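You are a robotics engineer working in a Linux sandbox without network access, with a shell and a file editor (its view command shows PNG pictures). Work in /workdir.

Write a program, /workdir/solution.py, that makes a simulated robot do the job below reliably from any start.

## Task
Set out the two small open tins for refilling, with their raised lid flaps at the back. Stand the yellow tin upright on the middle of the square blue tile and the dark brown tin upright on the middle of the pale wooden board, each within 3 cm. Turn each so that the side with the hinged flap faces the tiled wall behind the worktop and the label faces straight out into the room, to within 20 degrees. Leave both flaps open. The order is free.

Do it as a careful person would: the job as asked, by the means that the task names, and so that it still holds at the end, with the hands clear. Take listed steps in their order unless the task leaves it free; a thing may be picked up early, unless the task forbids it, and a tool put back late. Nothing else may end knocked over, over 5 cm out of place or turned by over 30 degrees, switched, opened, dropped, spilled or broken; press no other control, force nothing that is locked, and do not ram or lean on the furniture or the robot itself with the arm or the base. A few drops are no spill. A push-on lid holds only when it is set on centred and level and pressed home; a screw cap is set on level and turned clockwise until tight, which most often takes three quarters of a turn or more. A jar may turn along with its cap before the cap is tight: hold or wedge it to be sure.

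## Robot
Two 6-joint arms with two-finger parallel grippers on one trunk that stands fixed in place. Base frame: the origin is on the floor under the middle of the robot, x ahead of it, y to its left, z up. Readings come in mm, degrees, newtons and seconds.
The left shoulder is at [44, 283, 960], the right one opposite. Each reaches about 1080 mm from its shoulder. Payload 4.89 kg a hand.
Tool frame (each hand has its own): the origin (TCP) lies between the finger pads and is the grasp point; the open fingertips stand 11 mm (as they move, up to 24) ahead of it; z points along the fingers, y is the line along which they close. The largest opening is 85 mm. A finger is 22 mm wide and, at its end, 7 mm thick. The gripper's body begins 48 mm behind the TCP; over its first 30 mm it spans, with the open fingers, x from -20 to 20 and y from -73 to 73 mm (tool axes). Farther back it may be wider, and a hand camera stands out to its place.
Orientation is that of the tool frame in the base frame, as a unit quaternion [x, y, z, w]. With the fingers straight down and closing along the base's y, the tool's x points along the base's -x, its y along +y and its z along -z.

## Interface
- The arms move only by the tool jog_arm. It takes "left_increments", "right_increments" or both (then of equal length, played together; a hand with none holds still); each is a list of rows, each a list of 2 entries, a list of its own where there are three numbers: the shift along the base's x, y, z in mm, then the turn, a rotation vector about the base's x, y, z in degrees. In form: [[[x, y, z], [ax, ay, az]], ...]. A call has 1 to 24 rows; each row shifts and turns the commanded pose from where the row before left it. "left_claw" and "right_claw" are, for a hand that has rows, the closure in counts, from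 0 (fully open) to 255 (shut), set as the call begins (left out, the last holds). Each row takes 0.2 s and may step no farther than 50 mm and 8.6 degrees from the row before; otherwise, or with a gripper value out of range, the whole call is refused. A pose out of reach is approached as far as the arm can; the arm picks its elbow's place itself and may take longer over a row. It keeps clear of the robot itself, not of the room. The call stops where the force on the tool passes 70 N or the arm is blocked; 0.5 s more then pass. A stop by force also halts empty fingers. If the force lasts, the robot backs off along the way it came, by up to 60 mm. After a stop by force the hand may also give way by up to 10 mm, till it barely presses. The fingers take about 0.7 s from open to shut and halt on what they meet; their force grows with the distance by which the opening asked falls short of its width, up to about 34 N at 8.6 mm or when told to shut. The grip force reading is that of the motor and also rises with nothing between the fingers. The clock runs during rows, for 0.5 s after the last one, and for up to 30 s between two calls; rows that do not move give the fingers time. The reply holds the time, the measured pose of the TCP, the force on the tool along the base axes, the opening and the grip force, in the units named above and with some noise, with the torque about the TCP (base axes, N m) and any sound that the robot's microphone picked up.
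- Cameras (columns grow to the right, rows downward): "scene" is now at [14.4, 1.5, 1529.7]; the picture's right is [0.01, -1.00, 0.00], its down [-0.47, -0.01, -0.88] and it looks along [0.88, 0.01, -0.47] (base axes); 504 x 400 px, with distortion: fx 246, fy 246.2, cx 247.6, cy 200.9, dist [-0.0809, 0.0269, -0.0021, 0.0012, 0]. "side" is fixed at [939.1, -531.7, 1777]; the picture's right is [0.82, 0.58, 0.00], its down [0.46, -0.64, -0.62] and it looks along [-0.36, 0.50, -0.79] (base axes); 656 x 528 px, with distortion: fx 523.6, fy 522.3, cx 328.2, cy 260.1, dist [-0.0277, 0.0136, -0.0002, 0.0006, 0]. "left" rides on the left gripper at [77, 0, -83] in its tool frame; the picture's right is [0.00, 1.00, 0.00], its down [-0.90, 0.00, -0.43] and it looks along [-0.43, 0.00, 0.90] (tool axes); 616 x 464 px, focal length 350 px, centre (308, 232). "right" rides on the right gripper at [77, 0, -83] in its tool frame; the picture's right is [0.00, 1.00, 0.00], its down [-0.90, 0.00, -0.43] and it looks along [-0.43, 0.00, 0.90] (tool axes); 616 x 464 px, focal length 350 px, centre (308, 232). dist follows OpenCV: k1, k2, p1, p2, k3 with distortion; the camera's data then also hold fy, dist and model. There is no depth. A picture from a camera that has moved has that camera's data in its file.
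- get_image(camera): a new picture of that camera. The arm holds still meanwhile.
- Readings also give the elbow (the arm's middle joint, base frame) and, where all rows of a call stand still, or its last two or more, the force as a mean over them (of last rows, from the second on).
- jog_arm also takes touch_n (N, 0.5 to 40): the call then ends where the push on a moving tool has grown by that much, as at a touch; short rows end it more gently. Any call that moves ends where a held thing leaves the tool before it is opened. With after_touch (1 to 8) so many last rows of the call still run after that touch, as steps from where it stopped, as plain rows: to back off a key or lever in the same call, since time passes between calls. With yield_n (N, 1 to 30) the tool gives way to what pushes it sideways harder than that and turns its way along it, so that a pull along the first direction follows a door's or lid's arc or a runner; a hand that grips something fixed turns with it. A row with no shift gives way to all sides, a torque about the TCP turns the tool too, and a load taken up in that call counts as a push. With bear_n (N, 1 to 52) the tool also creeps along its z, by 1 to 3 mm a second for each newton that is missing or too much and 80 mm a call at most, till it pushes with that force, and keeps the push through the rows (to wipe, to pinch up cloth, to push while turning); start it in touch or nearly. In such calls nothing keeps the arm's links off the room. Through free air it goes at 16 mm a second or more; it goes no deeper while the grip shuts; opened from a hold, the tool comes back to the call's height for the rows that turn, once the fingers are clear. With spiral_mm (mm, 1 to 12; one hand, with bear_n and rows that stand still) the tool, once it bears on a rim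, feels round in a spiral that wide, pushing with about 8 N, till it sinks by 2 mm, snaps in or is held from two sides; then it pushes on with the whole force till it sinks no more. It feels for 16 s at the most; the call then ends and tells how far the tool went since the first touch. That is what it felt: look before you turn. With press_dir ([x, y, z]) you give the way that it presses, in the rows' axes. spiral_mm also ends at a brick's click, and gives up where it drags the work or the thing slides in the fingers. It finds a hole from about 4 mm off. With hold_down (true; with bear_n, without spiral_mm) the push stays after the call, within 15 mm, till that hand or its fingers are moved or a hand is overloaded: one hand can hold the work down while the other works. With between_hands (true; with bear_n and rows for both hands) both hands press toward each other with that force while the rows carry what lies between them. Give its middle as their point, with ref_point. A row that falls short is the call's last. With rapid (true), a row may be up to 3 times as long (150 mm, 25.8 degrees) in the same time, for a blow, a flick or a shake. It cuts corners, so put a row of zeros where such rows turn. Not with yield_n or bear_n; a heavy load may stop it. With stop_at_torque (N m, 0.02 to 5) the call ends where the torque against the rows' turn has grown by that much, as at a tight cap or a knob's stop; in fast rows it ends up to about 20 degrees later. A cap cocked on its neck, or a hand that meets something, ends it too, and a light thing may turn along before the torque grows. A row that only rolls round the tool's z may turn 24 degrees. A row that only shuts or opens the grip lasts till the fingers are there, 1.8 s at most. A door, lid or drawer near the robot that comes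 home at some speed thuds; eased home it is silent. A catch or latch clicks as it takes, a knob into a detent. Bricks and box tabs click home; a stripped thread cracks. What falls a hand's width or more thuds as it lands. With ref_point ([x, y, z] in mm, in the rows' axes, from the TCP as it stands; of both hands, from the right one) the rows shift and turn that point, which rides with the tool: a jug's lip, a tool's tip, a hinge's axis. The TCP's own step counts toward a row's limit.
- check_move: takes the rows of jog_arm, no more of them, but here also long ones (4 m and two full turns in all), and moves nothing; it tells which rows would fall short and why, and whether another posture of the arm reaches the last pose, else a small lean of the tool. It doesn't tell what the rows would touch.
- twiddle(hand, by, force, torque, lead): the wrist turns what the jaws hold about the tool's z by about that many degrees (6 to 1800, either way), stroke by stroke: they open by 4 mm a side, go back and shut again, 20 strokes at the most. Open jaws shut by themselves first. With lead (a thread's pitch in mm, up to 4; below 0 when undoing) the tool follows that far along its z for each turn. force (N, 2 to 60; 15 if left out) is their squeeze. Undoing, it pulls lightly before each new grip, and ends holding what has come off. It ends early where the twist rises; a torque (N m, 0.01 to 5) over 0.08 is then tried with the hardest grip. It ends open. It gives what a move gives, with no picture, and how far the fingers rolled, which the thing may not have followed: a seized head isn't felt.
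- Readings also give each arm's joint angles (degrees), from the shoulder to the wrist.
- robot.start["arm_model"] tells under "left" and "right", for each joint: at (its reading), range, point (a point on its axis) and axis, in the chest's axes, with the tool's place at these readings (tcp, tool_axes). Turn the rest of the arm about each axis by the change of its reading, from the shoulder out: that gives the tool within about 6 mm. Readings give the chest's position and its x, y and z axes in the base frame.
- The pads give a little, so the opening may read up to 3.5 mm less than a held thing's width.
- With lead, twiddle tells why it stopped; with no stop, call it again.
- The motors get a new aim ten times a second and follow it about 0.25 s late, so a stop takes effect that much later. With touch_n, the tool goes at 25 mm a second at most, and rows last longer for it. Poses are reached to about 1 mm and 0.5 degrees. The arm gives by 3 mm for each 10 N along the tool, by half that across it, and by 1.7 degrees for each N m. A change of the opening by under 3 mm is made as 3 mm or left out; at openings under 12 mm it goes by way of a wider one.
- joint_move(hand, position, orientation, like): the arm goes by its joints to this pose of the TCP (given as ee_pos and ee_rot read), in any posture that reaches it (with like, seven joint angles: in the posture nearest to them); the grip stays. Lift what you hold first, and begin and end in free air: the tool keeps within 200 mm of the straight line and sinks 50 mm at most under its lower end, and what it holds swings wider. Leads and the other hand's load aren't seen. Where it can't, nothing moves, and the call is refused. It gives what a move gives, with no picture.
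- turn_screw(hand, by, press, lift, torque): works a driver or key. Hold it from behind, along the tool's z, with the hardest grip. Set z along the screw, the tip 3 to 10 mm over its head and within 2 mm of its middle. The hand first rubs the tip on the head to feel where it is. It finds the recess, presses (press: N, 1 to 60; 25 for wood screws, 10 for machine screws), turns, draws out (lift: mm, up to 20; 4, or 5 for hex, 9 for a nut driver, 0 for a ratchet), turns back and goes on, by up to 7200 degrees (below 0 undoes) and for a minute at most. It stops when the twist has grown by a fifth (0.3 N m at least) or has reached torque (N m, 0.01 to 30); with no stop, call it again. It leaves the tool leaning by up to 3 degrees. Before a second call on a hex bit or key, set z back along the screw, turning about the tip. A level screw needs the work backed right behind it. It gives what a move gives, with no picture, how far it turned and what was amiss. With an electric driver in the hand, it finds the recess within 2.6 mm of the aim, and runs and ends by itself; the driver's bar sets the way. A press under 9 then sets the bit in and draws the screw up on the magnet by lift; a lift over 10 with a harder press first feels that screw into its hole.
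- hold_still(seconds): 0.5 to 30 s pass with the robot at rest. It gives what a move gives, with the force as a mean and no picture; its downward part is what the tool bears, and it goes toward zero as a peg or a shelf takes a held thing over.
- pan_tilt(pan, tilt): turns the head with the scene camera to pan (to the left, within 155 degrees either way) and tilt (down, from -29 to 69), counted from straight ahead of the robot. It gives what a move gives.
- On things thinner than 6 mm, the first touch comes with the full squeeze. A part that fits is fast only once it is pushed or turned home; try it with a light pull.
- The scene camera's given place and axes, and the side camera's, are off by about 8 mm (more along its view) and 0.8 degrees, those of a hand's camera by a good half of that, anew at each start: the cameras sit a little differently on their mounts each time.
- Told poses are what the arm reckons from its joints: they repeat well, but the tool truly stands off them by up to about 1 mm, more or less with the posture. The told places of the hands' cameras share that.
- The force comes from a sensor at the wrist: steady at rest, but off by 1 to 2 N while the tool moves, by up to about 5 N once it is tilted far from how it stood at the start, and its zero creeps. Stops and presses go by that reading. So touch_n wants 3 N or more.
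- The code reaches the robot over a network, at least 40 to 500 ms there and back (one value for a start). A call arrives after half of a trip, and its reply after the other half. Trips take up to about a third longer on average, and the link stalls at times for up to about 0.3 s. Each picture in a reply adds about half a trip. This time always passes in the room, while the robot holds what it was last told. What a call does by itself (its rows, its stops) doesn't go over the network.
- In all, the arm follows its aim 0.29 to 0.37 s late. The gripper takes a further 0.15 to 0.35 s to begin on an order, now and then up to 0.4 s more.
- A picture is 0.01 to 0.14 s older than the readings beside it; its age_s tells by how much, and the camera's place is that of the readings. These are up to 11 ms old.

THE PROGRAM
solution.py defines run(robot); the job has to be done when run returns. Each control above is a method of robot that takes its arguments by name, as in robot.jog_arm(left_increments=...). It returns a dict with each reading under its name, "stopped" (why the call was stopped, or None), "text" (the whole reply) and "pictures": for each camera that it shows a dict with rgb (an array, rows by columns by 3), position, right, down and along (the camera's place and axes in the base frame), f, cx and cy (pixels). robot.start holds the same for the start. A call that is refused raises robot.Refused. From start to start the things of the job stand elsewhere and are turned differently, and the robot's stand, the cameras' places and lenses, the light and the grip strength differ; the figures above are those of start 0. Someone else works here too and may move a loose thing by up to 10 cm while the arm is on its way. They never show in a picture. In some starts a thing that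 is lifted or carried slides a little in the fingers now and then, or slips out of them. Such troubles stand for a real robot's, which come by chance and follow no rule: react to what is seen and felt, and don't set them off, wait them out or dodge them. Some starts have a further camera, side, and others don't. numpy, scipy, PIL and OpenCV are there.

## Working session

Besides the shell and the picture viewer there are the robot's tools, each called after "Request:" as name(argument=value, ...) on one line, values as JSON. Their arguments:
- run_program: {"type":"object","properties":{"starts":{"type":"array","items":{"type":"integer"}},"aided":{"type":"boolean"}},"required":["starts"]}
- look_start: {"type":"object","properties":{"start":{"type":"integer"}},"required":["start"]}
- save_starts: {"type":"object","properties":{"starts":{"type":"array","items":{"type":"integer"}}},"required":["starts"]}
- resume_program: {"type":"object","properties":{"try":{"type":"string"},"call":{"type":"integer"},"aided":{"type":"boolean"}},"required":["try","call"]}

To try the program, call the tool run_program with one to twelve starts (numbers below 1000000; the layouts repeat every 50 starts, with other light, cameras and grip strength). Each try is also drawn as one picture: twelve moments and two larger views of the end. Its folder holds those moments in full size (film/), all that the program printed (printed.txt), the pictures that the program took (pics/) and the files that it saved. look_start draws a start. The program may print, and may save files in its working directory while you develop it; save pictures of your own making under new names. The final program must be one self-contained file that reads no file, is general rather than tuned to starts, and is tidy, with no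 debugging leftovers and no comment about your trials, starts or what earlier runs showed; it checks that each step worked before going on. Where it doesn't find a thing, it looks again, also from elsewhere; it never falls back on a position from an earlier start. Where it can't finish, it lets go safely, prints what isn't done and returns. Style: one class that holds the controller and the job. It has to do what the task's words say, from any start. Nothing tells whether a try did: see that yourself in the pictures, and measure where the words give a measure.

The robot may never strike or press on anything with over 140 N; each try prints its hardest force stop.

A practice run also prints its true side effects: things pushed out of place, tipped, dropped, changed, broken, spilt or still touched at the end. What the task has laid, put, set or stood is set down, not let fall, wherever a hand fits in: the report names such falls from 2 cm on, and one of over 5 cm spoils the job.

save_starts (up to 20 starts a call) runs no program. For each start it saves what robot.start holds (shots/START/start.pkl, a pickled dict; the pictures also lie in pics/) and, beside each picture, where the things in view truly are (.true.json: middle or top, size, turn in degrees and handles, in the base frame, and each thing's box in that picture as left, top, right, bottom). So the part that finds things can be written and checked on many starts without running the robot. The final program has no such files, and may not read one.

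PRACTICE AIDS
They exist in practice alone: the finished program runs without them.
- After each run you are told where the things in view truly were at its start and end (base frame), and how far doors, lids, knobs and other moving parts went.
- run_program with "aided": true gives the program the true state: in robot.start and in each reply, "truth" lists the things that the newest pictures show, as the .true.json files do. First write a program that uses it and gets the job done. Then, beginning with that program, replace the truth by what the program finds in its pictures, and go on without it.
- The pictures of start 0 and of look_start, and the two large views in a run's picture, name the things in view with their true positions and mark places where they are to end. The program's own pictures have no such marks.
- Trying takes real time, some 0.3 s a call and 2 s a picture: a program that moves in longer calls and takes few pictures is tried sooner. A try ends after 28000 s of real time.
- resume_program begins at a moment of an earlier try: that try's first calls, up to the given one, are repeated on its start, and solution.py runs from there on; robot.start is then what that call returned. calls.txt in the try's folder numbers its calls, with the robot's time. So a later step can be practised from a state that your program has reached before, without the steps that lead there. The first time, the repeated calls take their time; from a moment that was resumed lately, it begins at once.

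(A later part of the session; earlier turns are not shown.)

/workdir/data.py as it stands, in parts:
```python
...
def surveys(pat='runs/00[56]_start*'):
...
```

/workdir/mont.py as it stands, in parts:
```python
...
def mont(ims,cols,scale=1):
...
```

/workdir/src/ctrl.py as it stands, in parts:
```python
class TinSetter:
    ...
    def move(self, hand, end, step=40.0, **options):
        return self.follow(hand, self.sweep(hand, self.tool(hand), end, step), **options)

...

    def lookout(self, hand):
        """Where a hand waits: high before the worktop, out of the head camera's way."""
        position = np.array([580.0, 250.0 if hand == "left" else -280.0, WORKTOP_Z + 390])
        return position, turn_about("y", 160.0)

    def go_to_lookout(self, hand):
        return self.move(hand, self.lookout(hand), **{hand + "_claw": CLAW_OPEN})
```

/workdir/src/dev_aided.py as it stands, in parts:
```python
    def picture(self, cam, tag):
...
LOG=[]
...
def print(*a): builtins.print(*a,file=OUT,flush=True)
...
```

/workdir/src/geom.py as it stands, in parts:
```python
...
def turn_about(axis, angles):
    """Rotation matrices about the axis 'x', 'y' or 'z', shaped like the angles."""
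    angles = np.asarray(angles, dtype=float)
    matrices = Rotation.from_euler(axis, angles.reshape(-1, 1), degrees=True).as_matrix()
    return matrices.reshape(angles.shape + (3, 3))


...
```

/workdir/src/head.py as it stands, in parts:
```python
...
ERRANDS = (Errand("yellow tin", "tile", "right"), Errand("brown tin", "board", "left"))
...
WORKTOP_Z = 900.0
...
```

```bash
cd /workdir && cat src/plan.py src/dev_aided.py src/see.py
```

```text
    # ------------------------------------------------------------ planning

    def other_tins(self, errand):
        return [self.things[e.tin] for e in ERRANDS if e != errand and e.tin in self.things]

    def gateway(self, errand, pose, grip):
        """A tool pose over the flaps from which a free straight line leads to the hover over a grip."""
        position, rotation = tool_at(pose, grip, HOVER)
        home = unit((self.arms[errand.hand]["shoulder"] - position) * [1, 1, 0])
        ways = product((0, 30, 60, 90, 120, 160), (0, 50, -50, 100, -100, 150, -150))
        for back, aside in sorted(ways, key=lambda way: np.hypot(*way)):
            top = position + back * home + aside * np.cross(UP, home)
            top[2] = TRAVEL_Z
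            line = (np.linspace(top, position, 12), rotation)
            spare, roll = self.reach(errand.hand, line)
            gap = hand_clearance(line, [pose] + self.other_tins(errand))
            if (spare.min() >= REACH_MARGIN and np.abs(roll).max() <= ROLL_LIMIT
                    and np.ptp(roll) < 90 and gap.min() >= CLEARANCE):
                return top, rotation
        return None

    def carry_routes(self, start, target):
        """Tin paths at carrying height, each with a cost. Long ones keep to the free front strip."""
        short = wrap(target[3] - start[3])
        nearest = np.clip(min(start[0], target[0]), self.front + 95, self.front + 135)
        for swing in (short, short - 360 * np.sign(short))[:1 + (abs(short) > 120)]:
            first = np.array([start[0], start[1], CARRY_Z, start[3]])
            last = np.array([target[0], target[1], CARRY_Z, start[3] + swing])
            extra = 0.05 * abs(swing)
            if np.hypot(*(last - first)[:2]) < 110 or max(start[0], target[0]) < self.front + 135:
                yield extra, polyline([first, last])
            elif start[0] > target[0] + 40 and abs(start[1] - target[1]) < 260:
                yield extra, polyline([first, last])
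            for lane, detour in ((nearest, 4.0), (self.front + 90, 8.0)):
                corners = [first, np.r_[lane, first[1:]], np.r_[lane, last[1:]], last]
                yield extra + detour, polyline(corners)

    def plan_move(self, errand, start, target):
        """The cheapest grip and route that take the tin from start to target in one go, or None."""
        grips = Grip(*(column[:, None] for column in self.grips))
        others = self.other_tins(errand)
        options = []
        for extra, route in self.carry_routes(start, target):
            if any(tin_distance(tin, place(route, TIN_OUTLINE)).min() < 2 * CLEARANCE for tin in others):
                continue
            poses = np.vstack([start, route, target])
            tool = tool_at(poses, grips, np.r_[HOVER, np.zeros(len(route)), HOVER])
            spare, roll = self.reach(errand.hand, tool)
            spare = spare.min(axis=1)
            roll = np.abs(np.unwrap(roll, period=360, axis=1)).max(axis=1)
            for index in np.flatnonzero((spare >= REACH_MARGIN) & (roll <= ROLL_LIMIT)):
                path = (tool[0][index], tool[1][index])
                gap = hand_clearance(path, others).min()
                depth = (hand_balls(path)[..., 0] + HAND_BALLS[:, 3]).max(axis=1)
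                intrusion = (depth - np.maximum(self.front + FREE_STRIP, poses[:, 0] + 60)).max()
                if gap >= 2 * CLEARANCE:
                    cost = (self.grip_costs[index] + extra + 0.5 * max(0.0, 35 - spare[index]) + max(0.0, intrusion)
                            + 0.5 * max(0.0, roll[index] - 150) + 0.5 * max(0.0, 35 - gap))
                    options.append(Plan(cost, Grip(*(column[index] for column in self.grips)), target, route))
        for plan in sorted(options, key=lambda option: option.cost)[:12]:
            if all(self.gateway(errand, pose, plan.grip) is not None for pose in (start, target)):
                return plan
        return None

    def resting_places(self, errand):
        """Places near the front where the tin can stand flat for a change of grip."""
        tin, base = self.things[errand.tin], self.things[errand.base]
        spots = [self.goal(errand)[:3]]
        low, high = sorted((tin[1], base[1]))
        for depth, y in product((95, 135), np.arange(low, high + 250, 35.0)):
            spot = np.array([self.front + depth, y, WORKTOP_Z])
            if all(box_distance((spot - self.things[name][:3]) @ turn_about("z", self.things[name][3]),
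                                0, half + (0,)) > 80 for name, half in SLAB_HALF.items()):
                spots.append(spot)
        spots.sort(key=lambda spot: np.linalg.norm(spot - tin[:3]) + np.linalg.norm(spot - base[:3]))
        return spots[:4]

    def plan(self, errand):
        """The next move of a tin: to its goal, or else to where a better grip can be taken."""
        start, goal = self.things[errand.tin], self.goal(errand)
        best = self.plan_move(errand, start, goal)
        best_cost = best.cost if best else np.inf
        if best_cost < REGRIP_COST:
            return best
        for spot, swing in product(self.resting_places(errand), (0, 60, -60, 110, -110)):
            rest = np.r_[spot, goal[3] + swing]
            first = self.plan_move(errand, start, rest)
            second = first and self.plan_move(errand, rest, goal)
            if second and first.cost + second.cost + REGRIP_COST / 2 < best_cost:
                best, best_cost = first, first.cost + second.cost + REGRIP_COST / 2
        return best

    def goal(self, errand):
        return np.r_[self.things[errand.base][:2], WORKTOP_Z + SLAB_THICKNESS, self.wall_heading]

    def picture(self, cam, tag):
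        r=self.robot.get_image(camera=cam);p=dict(r['pictures'][cam]);p['cam']=cam;p['tag']=tag;p['truth']=r.get('truth')
        p['read']={k:v for k,v in self.state.items() if k not in('pictures','truth','arm_model')}
        LOG.append(p)
        tins=[x for x in p['truth'] if x['name']=='kitchen caddy']
        P=lambda x,o:np.array([x['centre'][0],x['centre'][1],x['foot_top_z'][0],wrap(x['yaw']+o)])
        for x in p['truth']:
            if x['name']=='tile trivet': self.things['tile']=P(x,0)
            if x['name']=='floured board': self.things['board']=P(x,0)
            if 'lamp' in x['name']: self.front=x['centre'][0]+26
            if 'lever' in x['name']: self.front=x['centre'][0]-278
            if x['name']=='kitchen caddy':
                n='brown tin' if (x['centre'][1]==max(t['centre'][1] for t in tins) if len(tins)>1 else x['centre'][1]>-100) else 'yellow tin'
                self.things[n]=P(x,90); self.tilts[n]=x['tilt']
        pass;print('   ',tag,cam,{k:v.tolist() for k,v in self.things.items()},self.tilts)

    def show(self,h,tag):
        s=self.state
        print(tag,'t',s['clock'],'stop',s['stopped'],s[h+'_ee_pos'],'F',s[h+'_wrist_force'],s.get(h+'_mean force'),'T',s[h+'_torque'],'w',s[h+'_grip_width'],s[h+'_grasp_force'],'j6',s[h+'_joint angles'][6],[ (k,v) for k,v in s.items() if 'sound' in k or 'hear' in k])

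    def job(self):
        self.tilts={}
        for h in('left','right'): self.go_to_lookout(h)
        self.state=self.robot.pan_tilt(pan=0,tilt=36)
        for c in('left','right','scene'): self.picture(c,'survey')
        if self.front is None: self.front=685
        for k in range(14):
            todo=[e for e in ERRANDS if not(np.hypot(*(self.things[e.tin]-self.goal(e))[:2])<12 and abs(wrap(self.things[e.tin][3]))<7)]
            if not todo: break
            e=todo[0];h=e.hand
            st=self.things[e.tin].copy();g=self.goal(e)
            p=self.plan(e);print('PLAN',e.tin,st,p.target,p.cost,p.grip.position)
            gate=self.gateway(e,st,p.grip)
            self.move(h,gate,**{h+'_claw':CLAW_HALF});self.show(h,'gate')
            self.picture(h,'gate');self.picture('scene','gate')
            if np.linalg.norm(self.things[e.tin]-st)<8:
                self.move(h,tool_at(st,p.grip,HOVER),25);self.show(h,'hover')
                self.picture(h,'hover')
            if np.linalg.norm(self.things[e.tin]-st)<8:
                self.move(h,tool_at(st,p.grip),10,touch_n=5);self.show(h,'down')
                tare=self.load(h)
                self.set_jaws(h,CLAW_SHUT);self.show(h,'shut')
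                self.picture(h,'shut')
                ok=self.move(h,tool_at(p.route[0],p.grip),12);self.show(h,'lift')
                w=self.load(h)-tare
                self.picture(h,'lifted')
                print('EVENT lifted',ok,round(w,1),self.state[h+'_grip_width'],(self.things[e.tin]-p.route[0]).round(),self.tilts[e.tin])
                end=st
                if ok and w>1.5 and self.state[h+'_grip_width']>1.2:
                    ok=self.follow(h,tool_at(p.route,p.grip));self.show(h,'carried')
                    w=self.load(h)-tare
                    for c in('left','right','scene'): self.picture(c,'carried')
                    print('EVENT carried',ok,round(w,1),self.state[h+'_grip_width'],(self.things[e.tin]-p.route[-1]).round(),self.tilts[e.tin],'goal moved',(self.goal(e)-g).round())
                    end=None
                    if ok:
                        self.move(h,tool_at(p.target-[0,0,8,0],p.grip),5,touch_n=4);self.show(h,'lowered')
                        end=p.target
                self.set_jaws(h,CLAW_HALF);self.show(h,'open')
                now=self.tool(h)
                if end is not None:
                    self.move(h,tool_at(end,p.grip,HOVER+4),15);self.show(h,'up')
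                    self.picture(h,'released')
                    self.move(h,self.gateway(e,end,p.grip),30)
                else:
                    self.move(h,(np.r_[now[0][:2]-[30,0],TRAVEL_Z],now[1]),30)
            else:
                print('EVENT moved',e.tin,self.things[e.tin]-st,LOG[-1]['tag']);self.move(h,gate,30)
            self.go_to_lookout(h)
            for c in('left','right','scene'): self.picture(c,'survey')
            print('EVENT after',e.tin,(self.things[e.tin]-self.goal(e)).round(),self.tilts[e.tin])

LOG=[]
OUT=open('dev.txt','w')
import builtins
def print(*a): builtins.print(*a,file=OUT,flush=True)
def run(robot):
    import pickle
    try: TinSetter(robot).job()
    finally: pickle.dump(LOG,open('log.pkl','wb'))


# ---------------------------------------------------------------- seeing
#
# Things are found by laying the edges of a box model over a picture and asking
# how well the picture's own edges run along them.

def box_outline(middle, half, turn, spacing, edges, rounding=0.0):
    """Samples along chosen edges of a box: rows of point, tangent and the two face normals.

    An edge is given by its axis and the signs of the two other axes, in cyclic order.
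    """
    rows = []
    for axis, first, second in edges:
        tangent, one, two = np.roll(np.eye(3), -axis, axis=0)
        count = max(2, int(round(2 * half[axis] / spacing)))
        inset = rounding if axis == 2 else 0.0
        for share in np.linspace(-1, 1, 2 * count + 1)[1::2]:
            point = share * tangent * half * 0.92 + (first * one + second * two) * (half - inset)
            rows.append([turn @ point + middle, turn @ tangent, turn @ one * first, turn @ two * second])
    return np.array(rows)


def flap_turn(lean):
    return turn_about("y", lean)


def tin_shape(spacing, lean=FLAP_LEAN):
    every = list(product(range(3), (1, -1), (1, -1)))
    body = box_outline(TIN_HEIGHT / 2 * UP, np.array([TIN_DEPTH - 0.5, TIN_WIDTH - 0.5, TIN_HEIGHT / 2]),
                       np.eye(3), spacing, every, rounding=1.5)
    turn = flap_turn(lean)
    free = [edge for edge in every if edge[0] == 2 or edge[:2] == (1, 1)]
    flap = box_outline(HINGE + turn[:, 2] * FLAP_LENGTH / 2, np.array([3.0, TIN_WIDTH, FLAP_LENGTH / 2]),
                       turn, 1.5 * spacing, free)
    return Shape(np.concatenate([body, flap]).astype(np.float32), len(body), turn.astype(np.float32))


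def slab_shape(name, spacing):
    top = [(0, side, 1) for side in (1, -1)] + [(1, 1, side) for side in (1, -1)]
    half = np.array(SLAB_HALF[name] + (SLAB_THICKNESS / 2,))
    return Shape(box_outline(half * UP, half, np.eye(3), spacing, top).astype(np.float32), 0, None)


def make_view(picture):
    """A picture without distortion, with fields of its edge directions from sharp to blurred."""
    matrix = np.array([[picture["f"], 0, picture["cx"]],
                       [0, picture.get("fy", picture["f"]), picture["cy"]], [0, 0, 1]], dtype=float)
    rgb = np.ascontiguousarray(picture["rgb"])
    if picture.get("dist") is not None:
        rgb = cv2.undistort(rgb, matrix, np.array(picture["dist"], dtype=float))
    rgb = cv2.GaussianBlur(rgb.astype(np.float32), (0, 0), SMOOTH)
    red, green, blue = np.moveaxis(np.log(rgb + DARK), -1, 0)
    tones = np.dstack([(red + green + blue) / 3, CHROMA * (red - green), CHROMA / 2 * (green - blue)])
    across = cv2.Sobel(tones, cv2.CV_32F, 1, 0, scale=1 / 8)
    down = cv2.Sobel(tones, cv2.CV_32F, 0, 1, scale=1 / 8)
    field = np.dstack([(down ** 2 - across ** 2).sum(-1), -2 * (across * down).sum(-1)])
    field /= (across ** 2 + down ** 2).sum(-1, keepdims=True) + FAINT ** 2
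    fields = [cv2.GaussianBlur(field, (0, 0), blur) for blur in BLURS]
    axes = np.array([picture["right"], picture["down"], picture["along"]], dtype=float)
    free = np.zeros(rgb.shape[:2], np.uint8)
    free[2:-2, 2:-2] = 1
    return View(np.array(picture["position"], dtype=float), matrix @ axes, rgb, fields, free)


def pixels(view, points):
    image = (np.asarray(points) - view.position) @ view.projection.T
    return image[..., :2] / np.maximum(image[..., 2:], 1.0)


def edge_support(view, shape, poses, blur=0):
    """For each pose: mean agreement of the picture with the visible edges, and the share in view."""
    turn = turn_about("z", poses[:, 3])
    eye = ((view.position - poses[:, :3])[:, None] @ turn)[:, 0].astype(np.float32)
    lens = (view.projection @ turn).astype(np.float32).transpose(1, 0, 2)
    point, tangent, one, two = shape.samples.transpose(1, 0, 2)
    shown = (eye @ one.T > (one * point).sum(1)) | (eye @ two.T > (two * point).sum(1))
    if shape.body:
        near = ((point[:shape.body] - HINGE) @ shape.flap).astype(np.float32).T
        far = ((eye - HINGE) @ shape.flap).astype(np.float32).T[..., None]
        share = near[0] / (near[0] - far[0] + 1e-3)
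        aside, up = (near[k] + share * (far[k] - near[k]) for k in (1, 2))
        shown[:, :shape.body] &= ((share < 0) | (share > 1) | (np.abs(aside) > TIN_WIDTH)
                                  | (up < 2) | (up > FLAP_LENGTH))
    u, v, depth = lens @ point.T - (lens * eye).sum(-1, keepdims=True)
    depth = np.maximum(depth, 10.0)
    u, v = u / depth, v / depth
    du, dv, slope = lens @ tangent.T
    du, dv = du - u * slope, dv - v * slope
    length = np.sqrt(du * du + dv * dv) + 1e-3
    seen = shown * cv2.remap(view.free, u, v, cv2.INTER_NEAREST)
    field = cv2.remap(view.fields[blur], u, v, cv2.INTER_LINEAR)
    agreement = (field[..., 0] * (du * du - dv * dv) + field[..., 1] * 2 * du * dv) / length
    weight = (seen * length).sum(1) + 1e-3
    return (seen * agreement).sum(1) / weight, weight / ((shown * length).sum(1) + 1e-3)


def evidence(view, shape, poses, blur=0):
    parts = [edge_support(view, shape, poses[k:k + 2000], blur) for k in range(0, len(poses), 2000)]
    agreement, share = (np.concatenate(column) for column in zip(*parts))
    return agreement * np.sqrt(np.minimum(share / 0.7, 1.0))


def refine(view, shape, poses, stages=((6.0, 2), (3.0, 1), (1.5, 0))):
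    """Climb from each of these poses to the nearest best fit; returns the poses and their evidence."""
    moves = np.array([(x, y, 0, turn * 0.8) for x, y, turn in product((0, 1, -1), repeat=3)])
    for step, blur in stages:
        for _ in range(2):
            tried = poses[:, None] + step * moves
            scores = evidence(view, shape, tried.reshape(-1, 4), blur).reshape(len(poses), -1)
            poses = tried[np.arange(len(poses)), scores.argmax(1)]
    return poses, scores.max(1)


def best_apart(poses, scores, count, apart=25.0):
    """Indices of the best poses, no two of them nearly the same."""
    chosen = []
    order = np.argsort(-scores)[:100 * count]
    while len(order) and len(chosen) < count:
        chosen.append(order[0])
        offset = poses[order] - poses[order[0]]
        order = order[(np.hypot(offset[:, 0], offset[:, 1]) > apart) | (np.abs(wrap(offset[:, 3])) > apart)]
    return np.array(chosen, dtype=int)
```

```bash
cd /workdir && for f in lib.py data.py geo.py mont.py t1.py t2.py t3.py plantest.py; do echo "=== $f"; cat $f 2>/dev/null || cat src/$f; done; nproc; free -g
```

```text
=== lib.py
def build(parts,extra=''):
    return ''.join(open('src/%s.py'%p).read() for p in parts)+extra
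=== data.py
import pickle,glob,numpy as np
def wrap(a): return (a+180)%360-180
def truth(ts):
    o={}
    tins=[x for x in ts if x['name']=='kitchen caddy']
    P=lambda x,k:np.array([x['centre'][0],x['centre'][1],x['centre'][2]-x['size'][2]/2,wrap(x['yaw']+k)])
    for x in ts:
        if x['name']=='tile trivet': o['tile']=P(x,0)
        if x['name']=='floured board': o['board']=P(x,0)
        if x['name']=='kitchen caddy':
            n='brown tin' if (x['centre'][1]==max(t['centre'][1] for t in tins) if len(tins)>1 else x['centre'][1]>-100) else 'yellow tin'
            o[n]=P(x,90);o[n+' tilt']=x['tilt']
        if 'lamp' in x['name']: o['front']=x['centre'][0]+26
        if 'lever' in x['name'] and 'brew' in x['name']: o['front']=x['centre'][0]-278
    return o
def surveys(pat='runs/00[56]_start*'):
    for d in sorted(glob.glob(pat)):
        L=pickle.load(open(d+'/log.pkl','rb'))
        S=[p for p in L if p['tag']=='survey']
        for k in range(0,len(S),3):
            t={}
            for p in S[k:k+3]: t.update(truth(p['truth']))
            yield d[5:]+'/%d'%(k//3),{p['cam']:p for p in S[k:k+3]},t
=== geo.py
import numpy as np,cv2,pickle,json
def project(p,P):
    d=np.asarray(P,float)-p['position']
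    z=d@p['along'];x=d@p['right']/z;y=d@p['down']/z
    if 'dist' in p:
        k1,k2,p1,p2,k3=p['dist'];r=x*x+y*y;g=1+k1*r+k2*r*r+k3*r**3
        x,y=x*g+2*p1*x*y+p2*(r+2*x*x),y*g+p1*(r+2*y*y)+2*p2*x*y
    return np.stack([p['f']*x+p['cx'],p.get('fy',p['f'])*y+p['cy']],-1)
def top(p,z=900,x=(500,1300),y=(-750,750),s=1.5):
    X,Y=np.meshgrid(np.arange(x[1],x[0],-s),np.arange(y[1],y[0],-s),indexing='ij')
    uv=project(p,np.stack([X,Y,X*0+z],-1)).astype(np.float32)
    return cv2.remap(p['rgb'],uv[...,0],uv[...,1],cv2.INTER_LINEAR)
def load(i): return pickle.load(open(f'shots/{i}/start.pkl','rb'))
=== mont.py
import cv2,numpy as np,sys
def mont(ims,cols,scale=1):
    h=max(i.shape[0] for i in ims);w=max(i.shape[1] for i in ims)
    rows=(len(ims)+cols-1)//cols
    o=np.zeros((rows*h,cols*w,3),np.uint8)
    for k,i in enumerate(ims):
        o[k//cols*h:k//cols*h+i.shape[0],k%cols*w:k%cols*w+i.shape[1]]=i
    if scale!=1:o=cv2.resize(o,None,fx=scale,fy=scale,interpolation=cv2.INTER_AREA if scale<1 else cv2.INTER_CUBIC)
    return o
=== t1.py
from lib import *;exec(build(['head','geom','see']))
from data import surveys
from mont import mont
import time
from scipy.ndimage import maximum_filter
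np.set_printoptions(precision=2,suppress=True,linewidth=200)
def draw(v,shape,pose,im,c):
    for u in pixels(v,place(pose,shape.samples[:,0].astype(float))): cv2.circle(im,tuple(int(a) for a in u.round()),1,c,-1)
sh=tin_shape(25);shc=tin_shape(40);print(len(sh.samples),len(shc.samples))
ims=[]
for n,P,t in surveys():
    if not n.endswith('/0'): continue
    out=[]
    for cam,name in(('left','brown tin'),('scene','brown tin'),('right','yellow tin'),('scene','yellow tin')):
        v=make_view(P[cam]);q,s=refine(v,sh,t[name][None])
        out.append('%s %.2f %s'%(cam,s[0],(q[0]-t[name])[[0,1,3]].round()))
        if cam=='left':
            im=np.clip(255*(v.rgb[...,::-1]/255)**.7,0,255).astype(np.uint8).copy();draw(v,sh,q[0],im,(0,255,0))
            f=v.fields[0];mag=np.hypot(f[...,0],f[...,1]);hsv=np.dstack([(np.degrees(np.arctan2(f[...,1],f[...,0]))%360)/2,mag*0+255,mag*255]).astype(np.uint8)
            ims+=[im[20:320,150:],cv2.cvtColor(hsv,cv2.COLOR_HSV2BGR)[20:320,150:]]
    print(n,' | '.join(out))
cv2.imwrite('v/a.png',mont(ims[:16],4))
=== t2.py
from lib import *;exec(build(['head','geom','see']))
from data import surveys
import time,sys
np.set_printoptions(precision=2,suppress=True,linewidth=200)
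sh=tin_shape(25);shc=tin_shape(40)
for n,P,t in surveys():
    out=[]
    for cam,name in(('left','brown tin'),('right','yellow tin')):
        t0=time.time()
        v=make_view(P[cam]);vs=make_view(P['scene'])
        ys=np.arange(-200,620,12.) if cam=='left' else np.arange(-650,100,12.)
        G=np.array(list(product(np.arange(600,1150,12.),ys,[906],np.arange(-180,180,12.))))
        s=evidence(v,shc,G,2);t1=time.time()
        k=best_apart(G,s,40);q,f=refine(v,sh,G[k]);t2=time.time()
        q2,f2=refine(vs,sh,q,((9.,1),(4.,1),(2,0)));t3=time.time()
        d=lambda nm:(np.hypot(*(q-t[nm])[:,:2].T)<25)&(abs(wrap(q[:,3]-t[nm][3]))<15)
        good=d(name);other=d('brown tin')|d('yellow tin')
        j=np.argmax(np.where(other,-1,f));tot=.7*f+.3*f2
        out.append('%s rank %s true %.2f %.2f false %.2f %.2f %s'%(name[:1],np.flatnonzero(good)[:1],f[good].max(initial=0),tot[good].max(initial=0),f[j],tot[~other].max(),(q[j]-t[name])[[0,1,3]].round()))
    print(n[4:],' | '.join(out))
print(t1-t0,t2-t1,t3-t2)
=== t3.py
from lib import *;exec(build(['head','geom','see']))
from data import surveys
from mont import mont
ims=[]
sig=lambda x:1/(1+np.exp(-np.clip(x,-30,30)))
for n,P,t in surveys():
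    if n[4:] not in('start4/0','start5/0','start6/0','start6/3','start3/3','start7/2','start1/3','start2/0'): continue
    v=make_view(P['left']);rgb=cv2.GaussianBlur(v.rgb,(0,0),1.0)
    r,g,b=np.moveaxis(np.log(rgb+6),-1,0)
    lum=(r+g+b)/3
    gm=np.hypot(cv2.Sobel(np.log(v.rgb.mean(2)+30),cv2.CV_32F,1,0,scale=1/8),cv2.Sobel(np.log(v.rgb.mean(2)+30),cv2.CV_32F,0,1,scale=1/8))
    gm=cv2.GaussianBlur(gm,(0,0),1)
    G=lambda a:cv2.cvtColor(np.clip(a*255,0,255).astype(np.uint8),cv2.COLOR_GRAY2BGR)[30:320,100:560]
    ims+=[np.clip(255*(v.rgb[...,::-1]/255)**.7,0,255).astype(np.uint8)[30:320,100:560],G((r-g)/.7),G((g-b+.1)/.6),G(gm/.06)]
cv2.imwrite('v/a.png',mont(ims,4,.85))
=== plantest.py
import json,pickle,time,sys,types
src=open('src/head.py').read()+'''
'''+open('src/geom.py').read()+'''
XX=np.array([[a,b,z] for a,z in((-45,5),(-45,105),(0,105),(45,5),(45,105),(57,155),(68,197)) for b in(-52,0,52)],float)
class T:
'''+open('src/arm.py').read()+open('src/plan.py').read()
exec(src)
t=T();t.robot=types.SimpleNamespace(start=pickle.load(open('shots/0/start.pkl','rb')))
t.arms={h:t.measure_arm(h) for h in('left','right')};print(t.arms)
t.grips,t.grip_costs=tin_grips();print(len(t.grips[0]))
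for h in('left','right'):
    s=t.robot.start;print(t.reach(h,(np.array(s[h+'_ee_pos']),Rotation.from_quat(s[h+'_ee_rot']).as_matrix())),s[h+'_joint angles'])
t.wall_heading=0
E685={}
def desc(g): return 'p%s lean %.0f camx %s'%(g[0][:2].round(),np.degrees(np.arccos(-g[1][2,2]))*np.sign(g[1][0,2]+g[1][1,2]),g[1][:2,0].round(1))
for i in range(30):
    th=[];front=None
    for c in('scene','side'):
        for x in json.load(open(f'shots/{i}/pics/000_{c}.true.json'))['things']:
            if 'lamp' in x['name']: front=x['centre'][0]+26
            if 'lever' in x['name']: front=x['centre'][0]-278
            if 'size' in x and c=='scene': th.append(x)
    t.front=front or 685
    P=lambda x,o:np.array([x['centre'][0],x['centre'][1],900,wrap(x['yaw']+o)])
    t.things={'brown tin':P(th[0],90),'board':P(th[1],0),'yellow tin':P(th[2],90),'tile':P(th[3],0)}
    for e in ERRANDS:
        for k in range(3):
            t0=time.time();p=t.plan(e);dt=time.time()-t0
            if p is None: print(i,e.tin,t.things[e.tin],'NO PLAN',t.goal(e));break
            print(i,t.front,e.tin,t.things[e.tin],'->',p.target.round(),'cost %.0f'%p.cost,desc(p.grip),len(p.route),'%.1fs'%dt)
            t.things[e.tin]=p.target
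            if np.allclose(p.target,t.goal(e)):break
2
               total        used        free      shared  buff/cache   available
Mem:               3           0           3           0           0           3
Swap:              0           0           0
```

```bash
cd /workdir && cat > m1.py <<'E'
from data import surveys
from mont import mont
import cv2,numpy as np
ims=[]
for n,P,t in surveys():
    if n[4:] not in('start4/0','start5/0','start6/3','start22/0'): continue
    for c in('left','right','scene'): ims.append(P[c]['rgb'][...,::-1])
cv2.imwrite('v/a.png',mont(ims,3,.9))
E
python m1.py; ls shots; ls shots/0 shots/0/pics; ls runs/006_start0 runs/006_start0/pics | head -30
```

```text
0
1
10
11
12
13
14
15
16
17
18
19
2
20
21
22
23
24
25
26
27
28
29
3
4
5
6
7
8
9
shots/0:
pics
start.pkl

shots/0/pics:
000_left.json
000_left.png
000_left.true.json
000_right.json
000_right.png
000_right.true.json
000_scene.json
000_scene.png
000_scene.true.json
000_side.json
000_side.png
000_side.true.json
runs/006_start0:
calls.txt
dev.txt
film
film.png
log.pkl
pics
printed.txt
solution.py

runs/006_start0/pics:
000_left.json
000_left.png
000_right.json
000_right.png
000_scene.json
000_scene.png
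000_side.json
000_side.png
004_left.json
004_left.png
005_right.json
005_right.png
007_scene.json
007_scene.png
010_right.json
010_right.png
011_scene.json
011_scene.png
013_right.json
```

View /workdir/v/a.png

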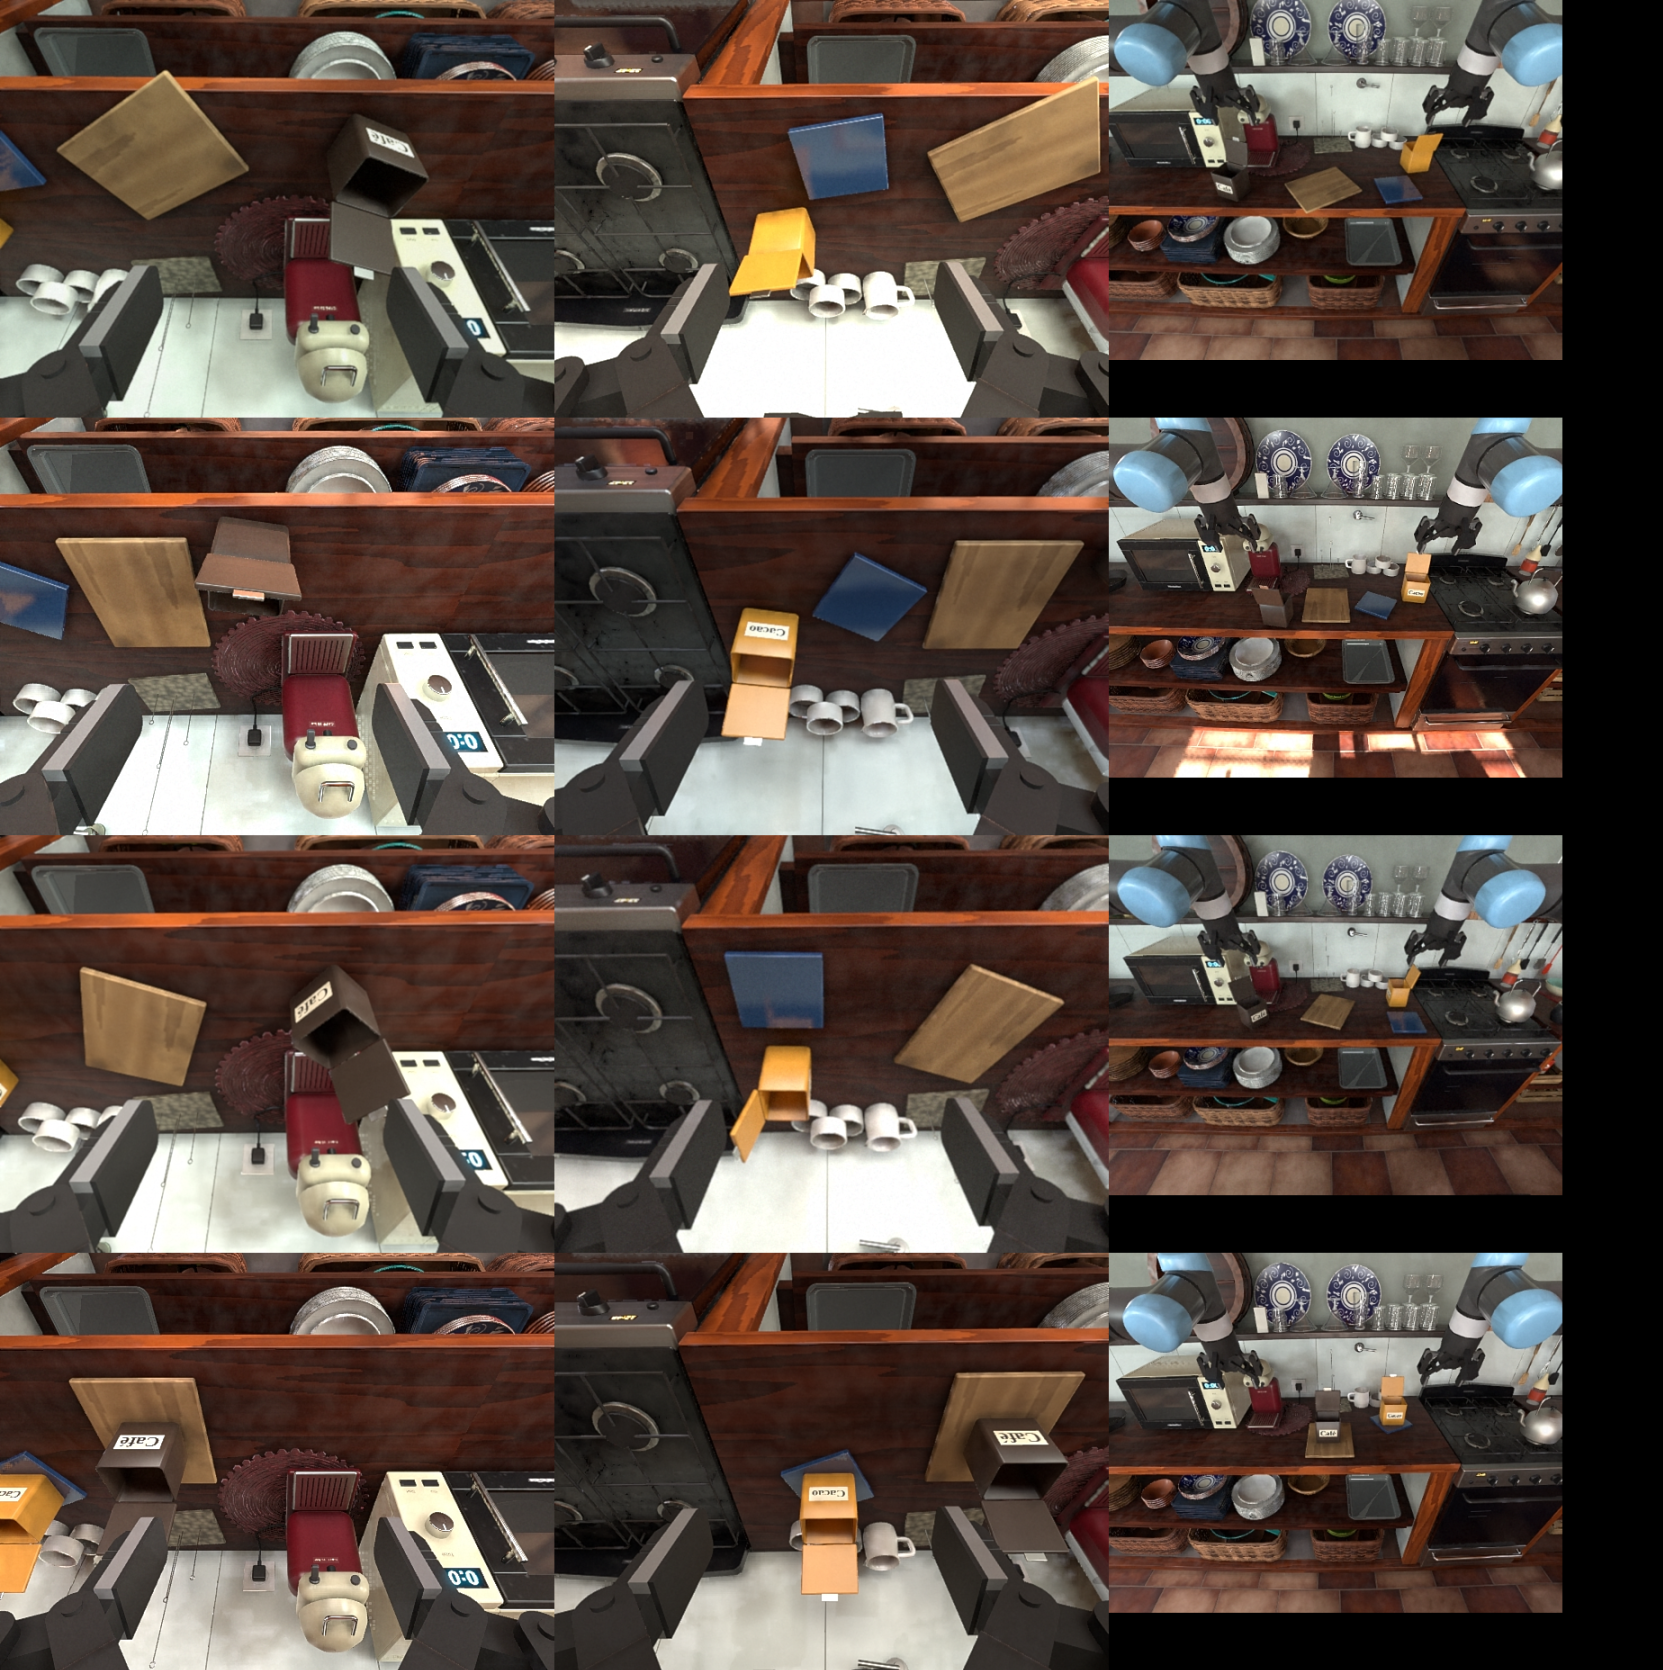

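```bash
cd /workdir && python - <<'E'
s=open('src/dev_aided.py').read()
s=s.replace("""    def job(self):
        self.tilts={}
        for h in('left','right'): self.go_to_lookout(h)
        self.state=self.robot.pan_tilt(pan=0,tilt=36)
        for c in('left','right','scene'): self.picture(c,'survey')
""","""    def lookout(self, hand):
        return np.array([580.0, 200.0 if hand == "left" else -300.0, WORKTOP_Z + 480]), turn_about("y", 164.0)

    def near(self,e):
        h=e.hand
        self.picture(h,'far')
        for az in (0,35 if len(LOG)%2 else -35):
            t=self.things[e.tin];R=turn_about('z',az)
            self.move(h,(np.r_[t[:2],WORKTOP_Z+360]+R@[-130,0,0],R@turn_about('y',160.)))
            self.picture(h,'near')

    def job(self):
        self.tilts={}
        for h in('left','right'): self.go_to_lookout(h)
        self.state=self.robot.pan_tilt(pan=0,tilt=36)
        self.picture('scene','survey')
        for e in ERRANDS: self.near(e);self.go_to_lookout(e.hand)
""")
s=s.replace("""            for c in('left','right','scene'): self.picture(c,'survey')
            print('EVENT after'""","""            self.near(e);self.go_to_lookout(h)
            print('EVENT after'""")
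s=s.replace("self.picture(h,'gate');self.picture('scene','gate')","self.picture('scene','gate')")
s=s.replace("""                self.picture(h,'shut')
""","")
s=s.replace("""                    self.picture(h,'released')
""","")
open('src/dev_aided.py','w').write(s)
E
cat src/head.py src/geom.py src/ctrl.py src/arm.py src/plan.py src/dev_aided.py > solution.py; python -c "import solution"
```

```text
(no output)
```

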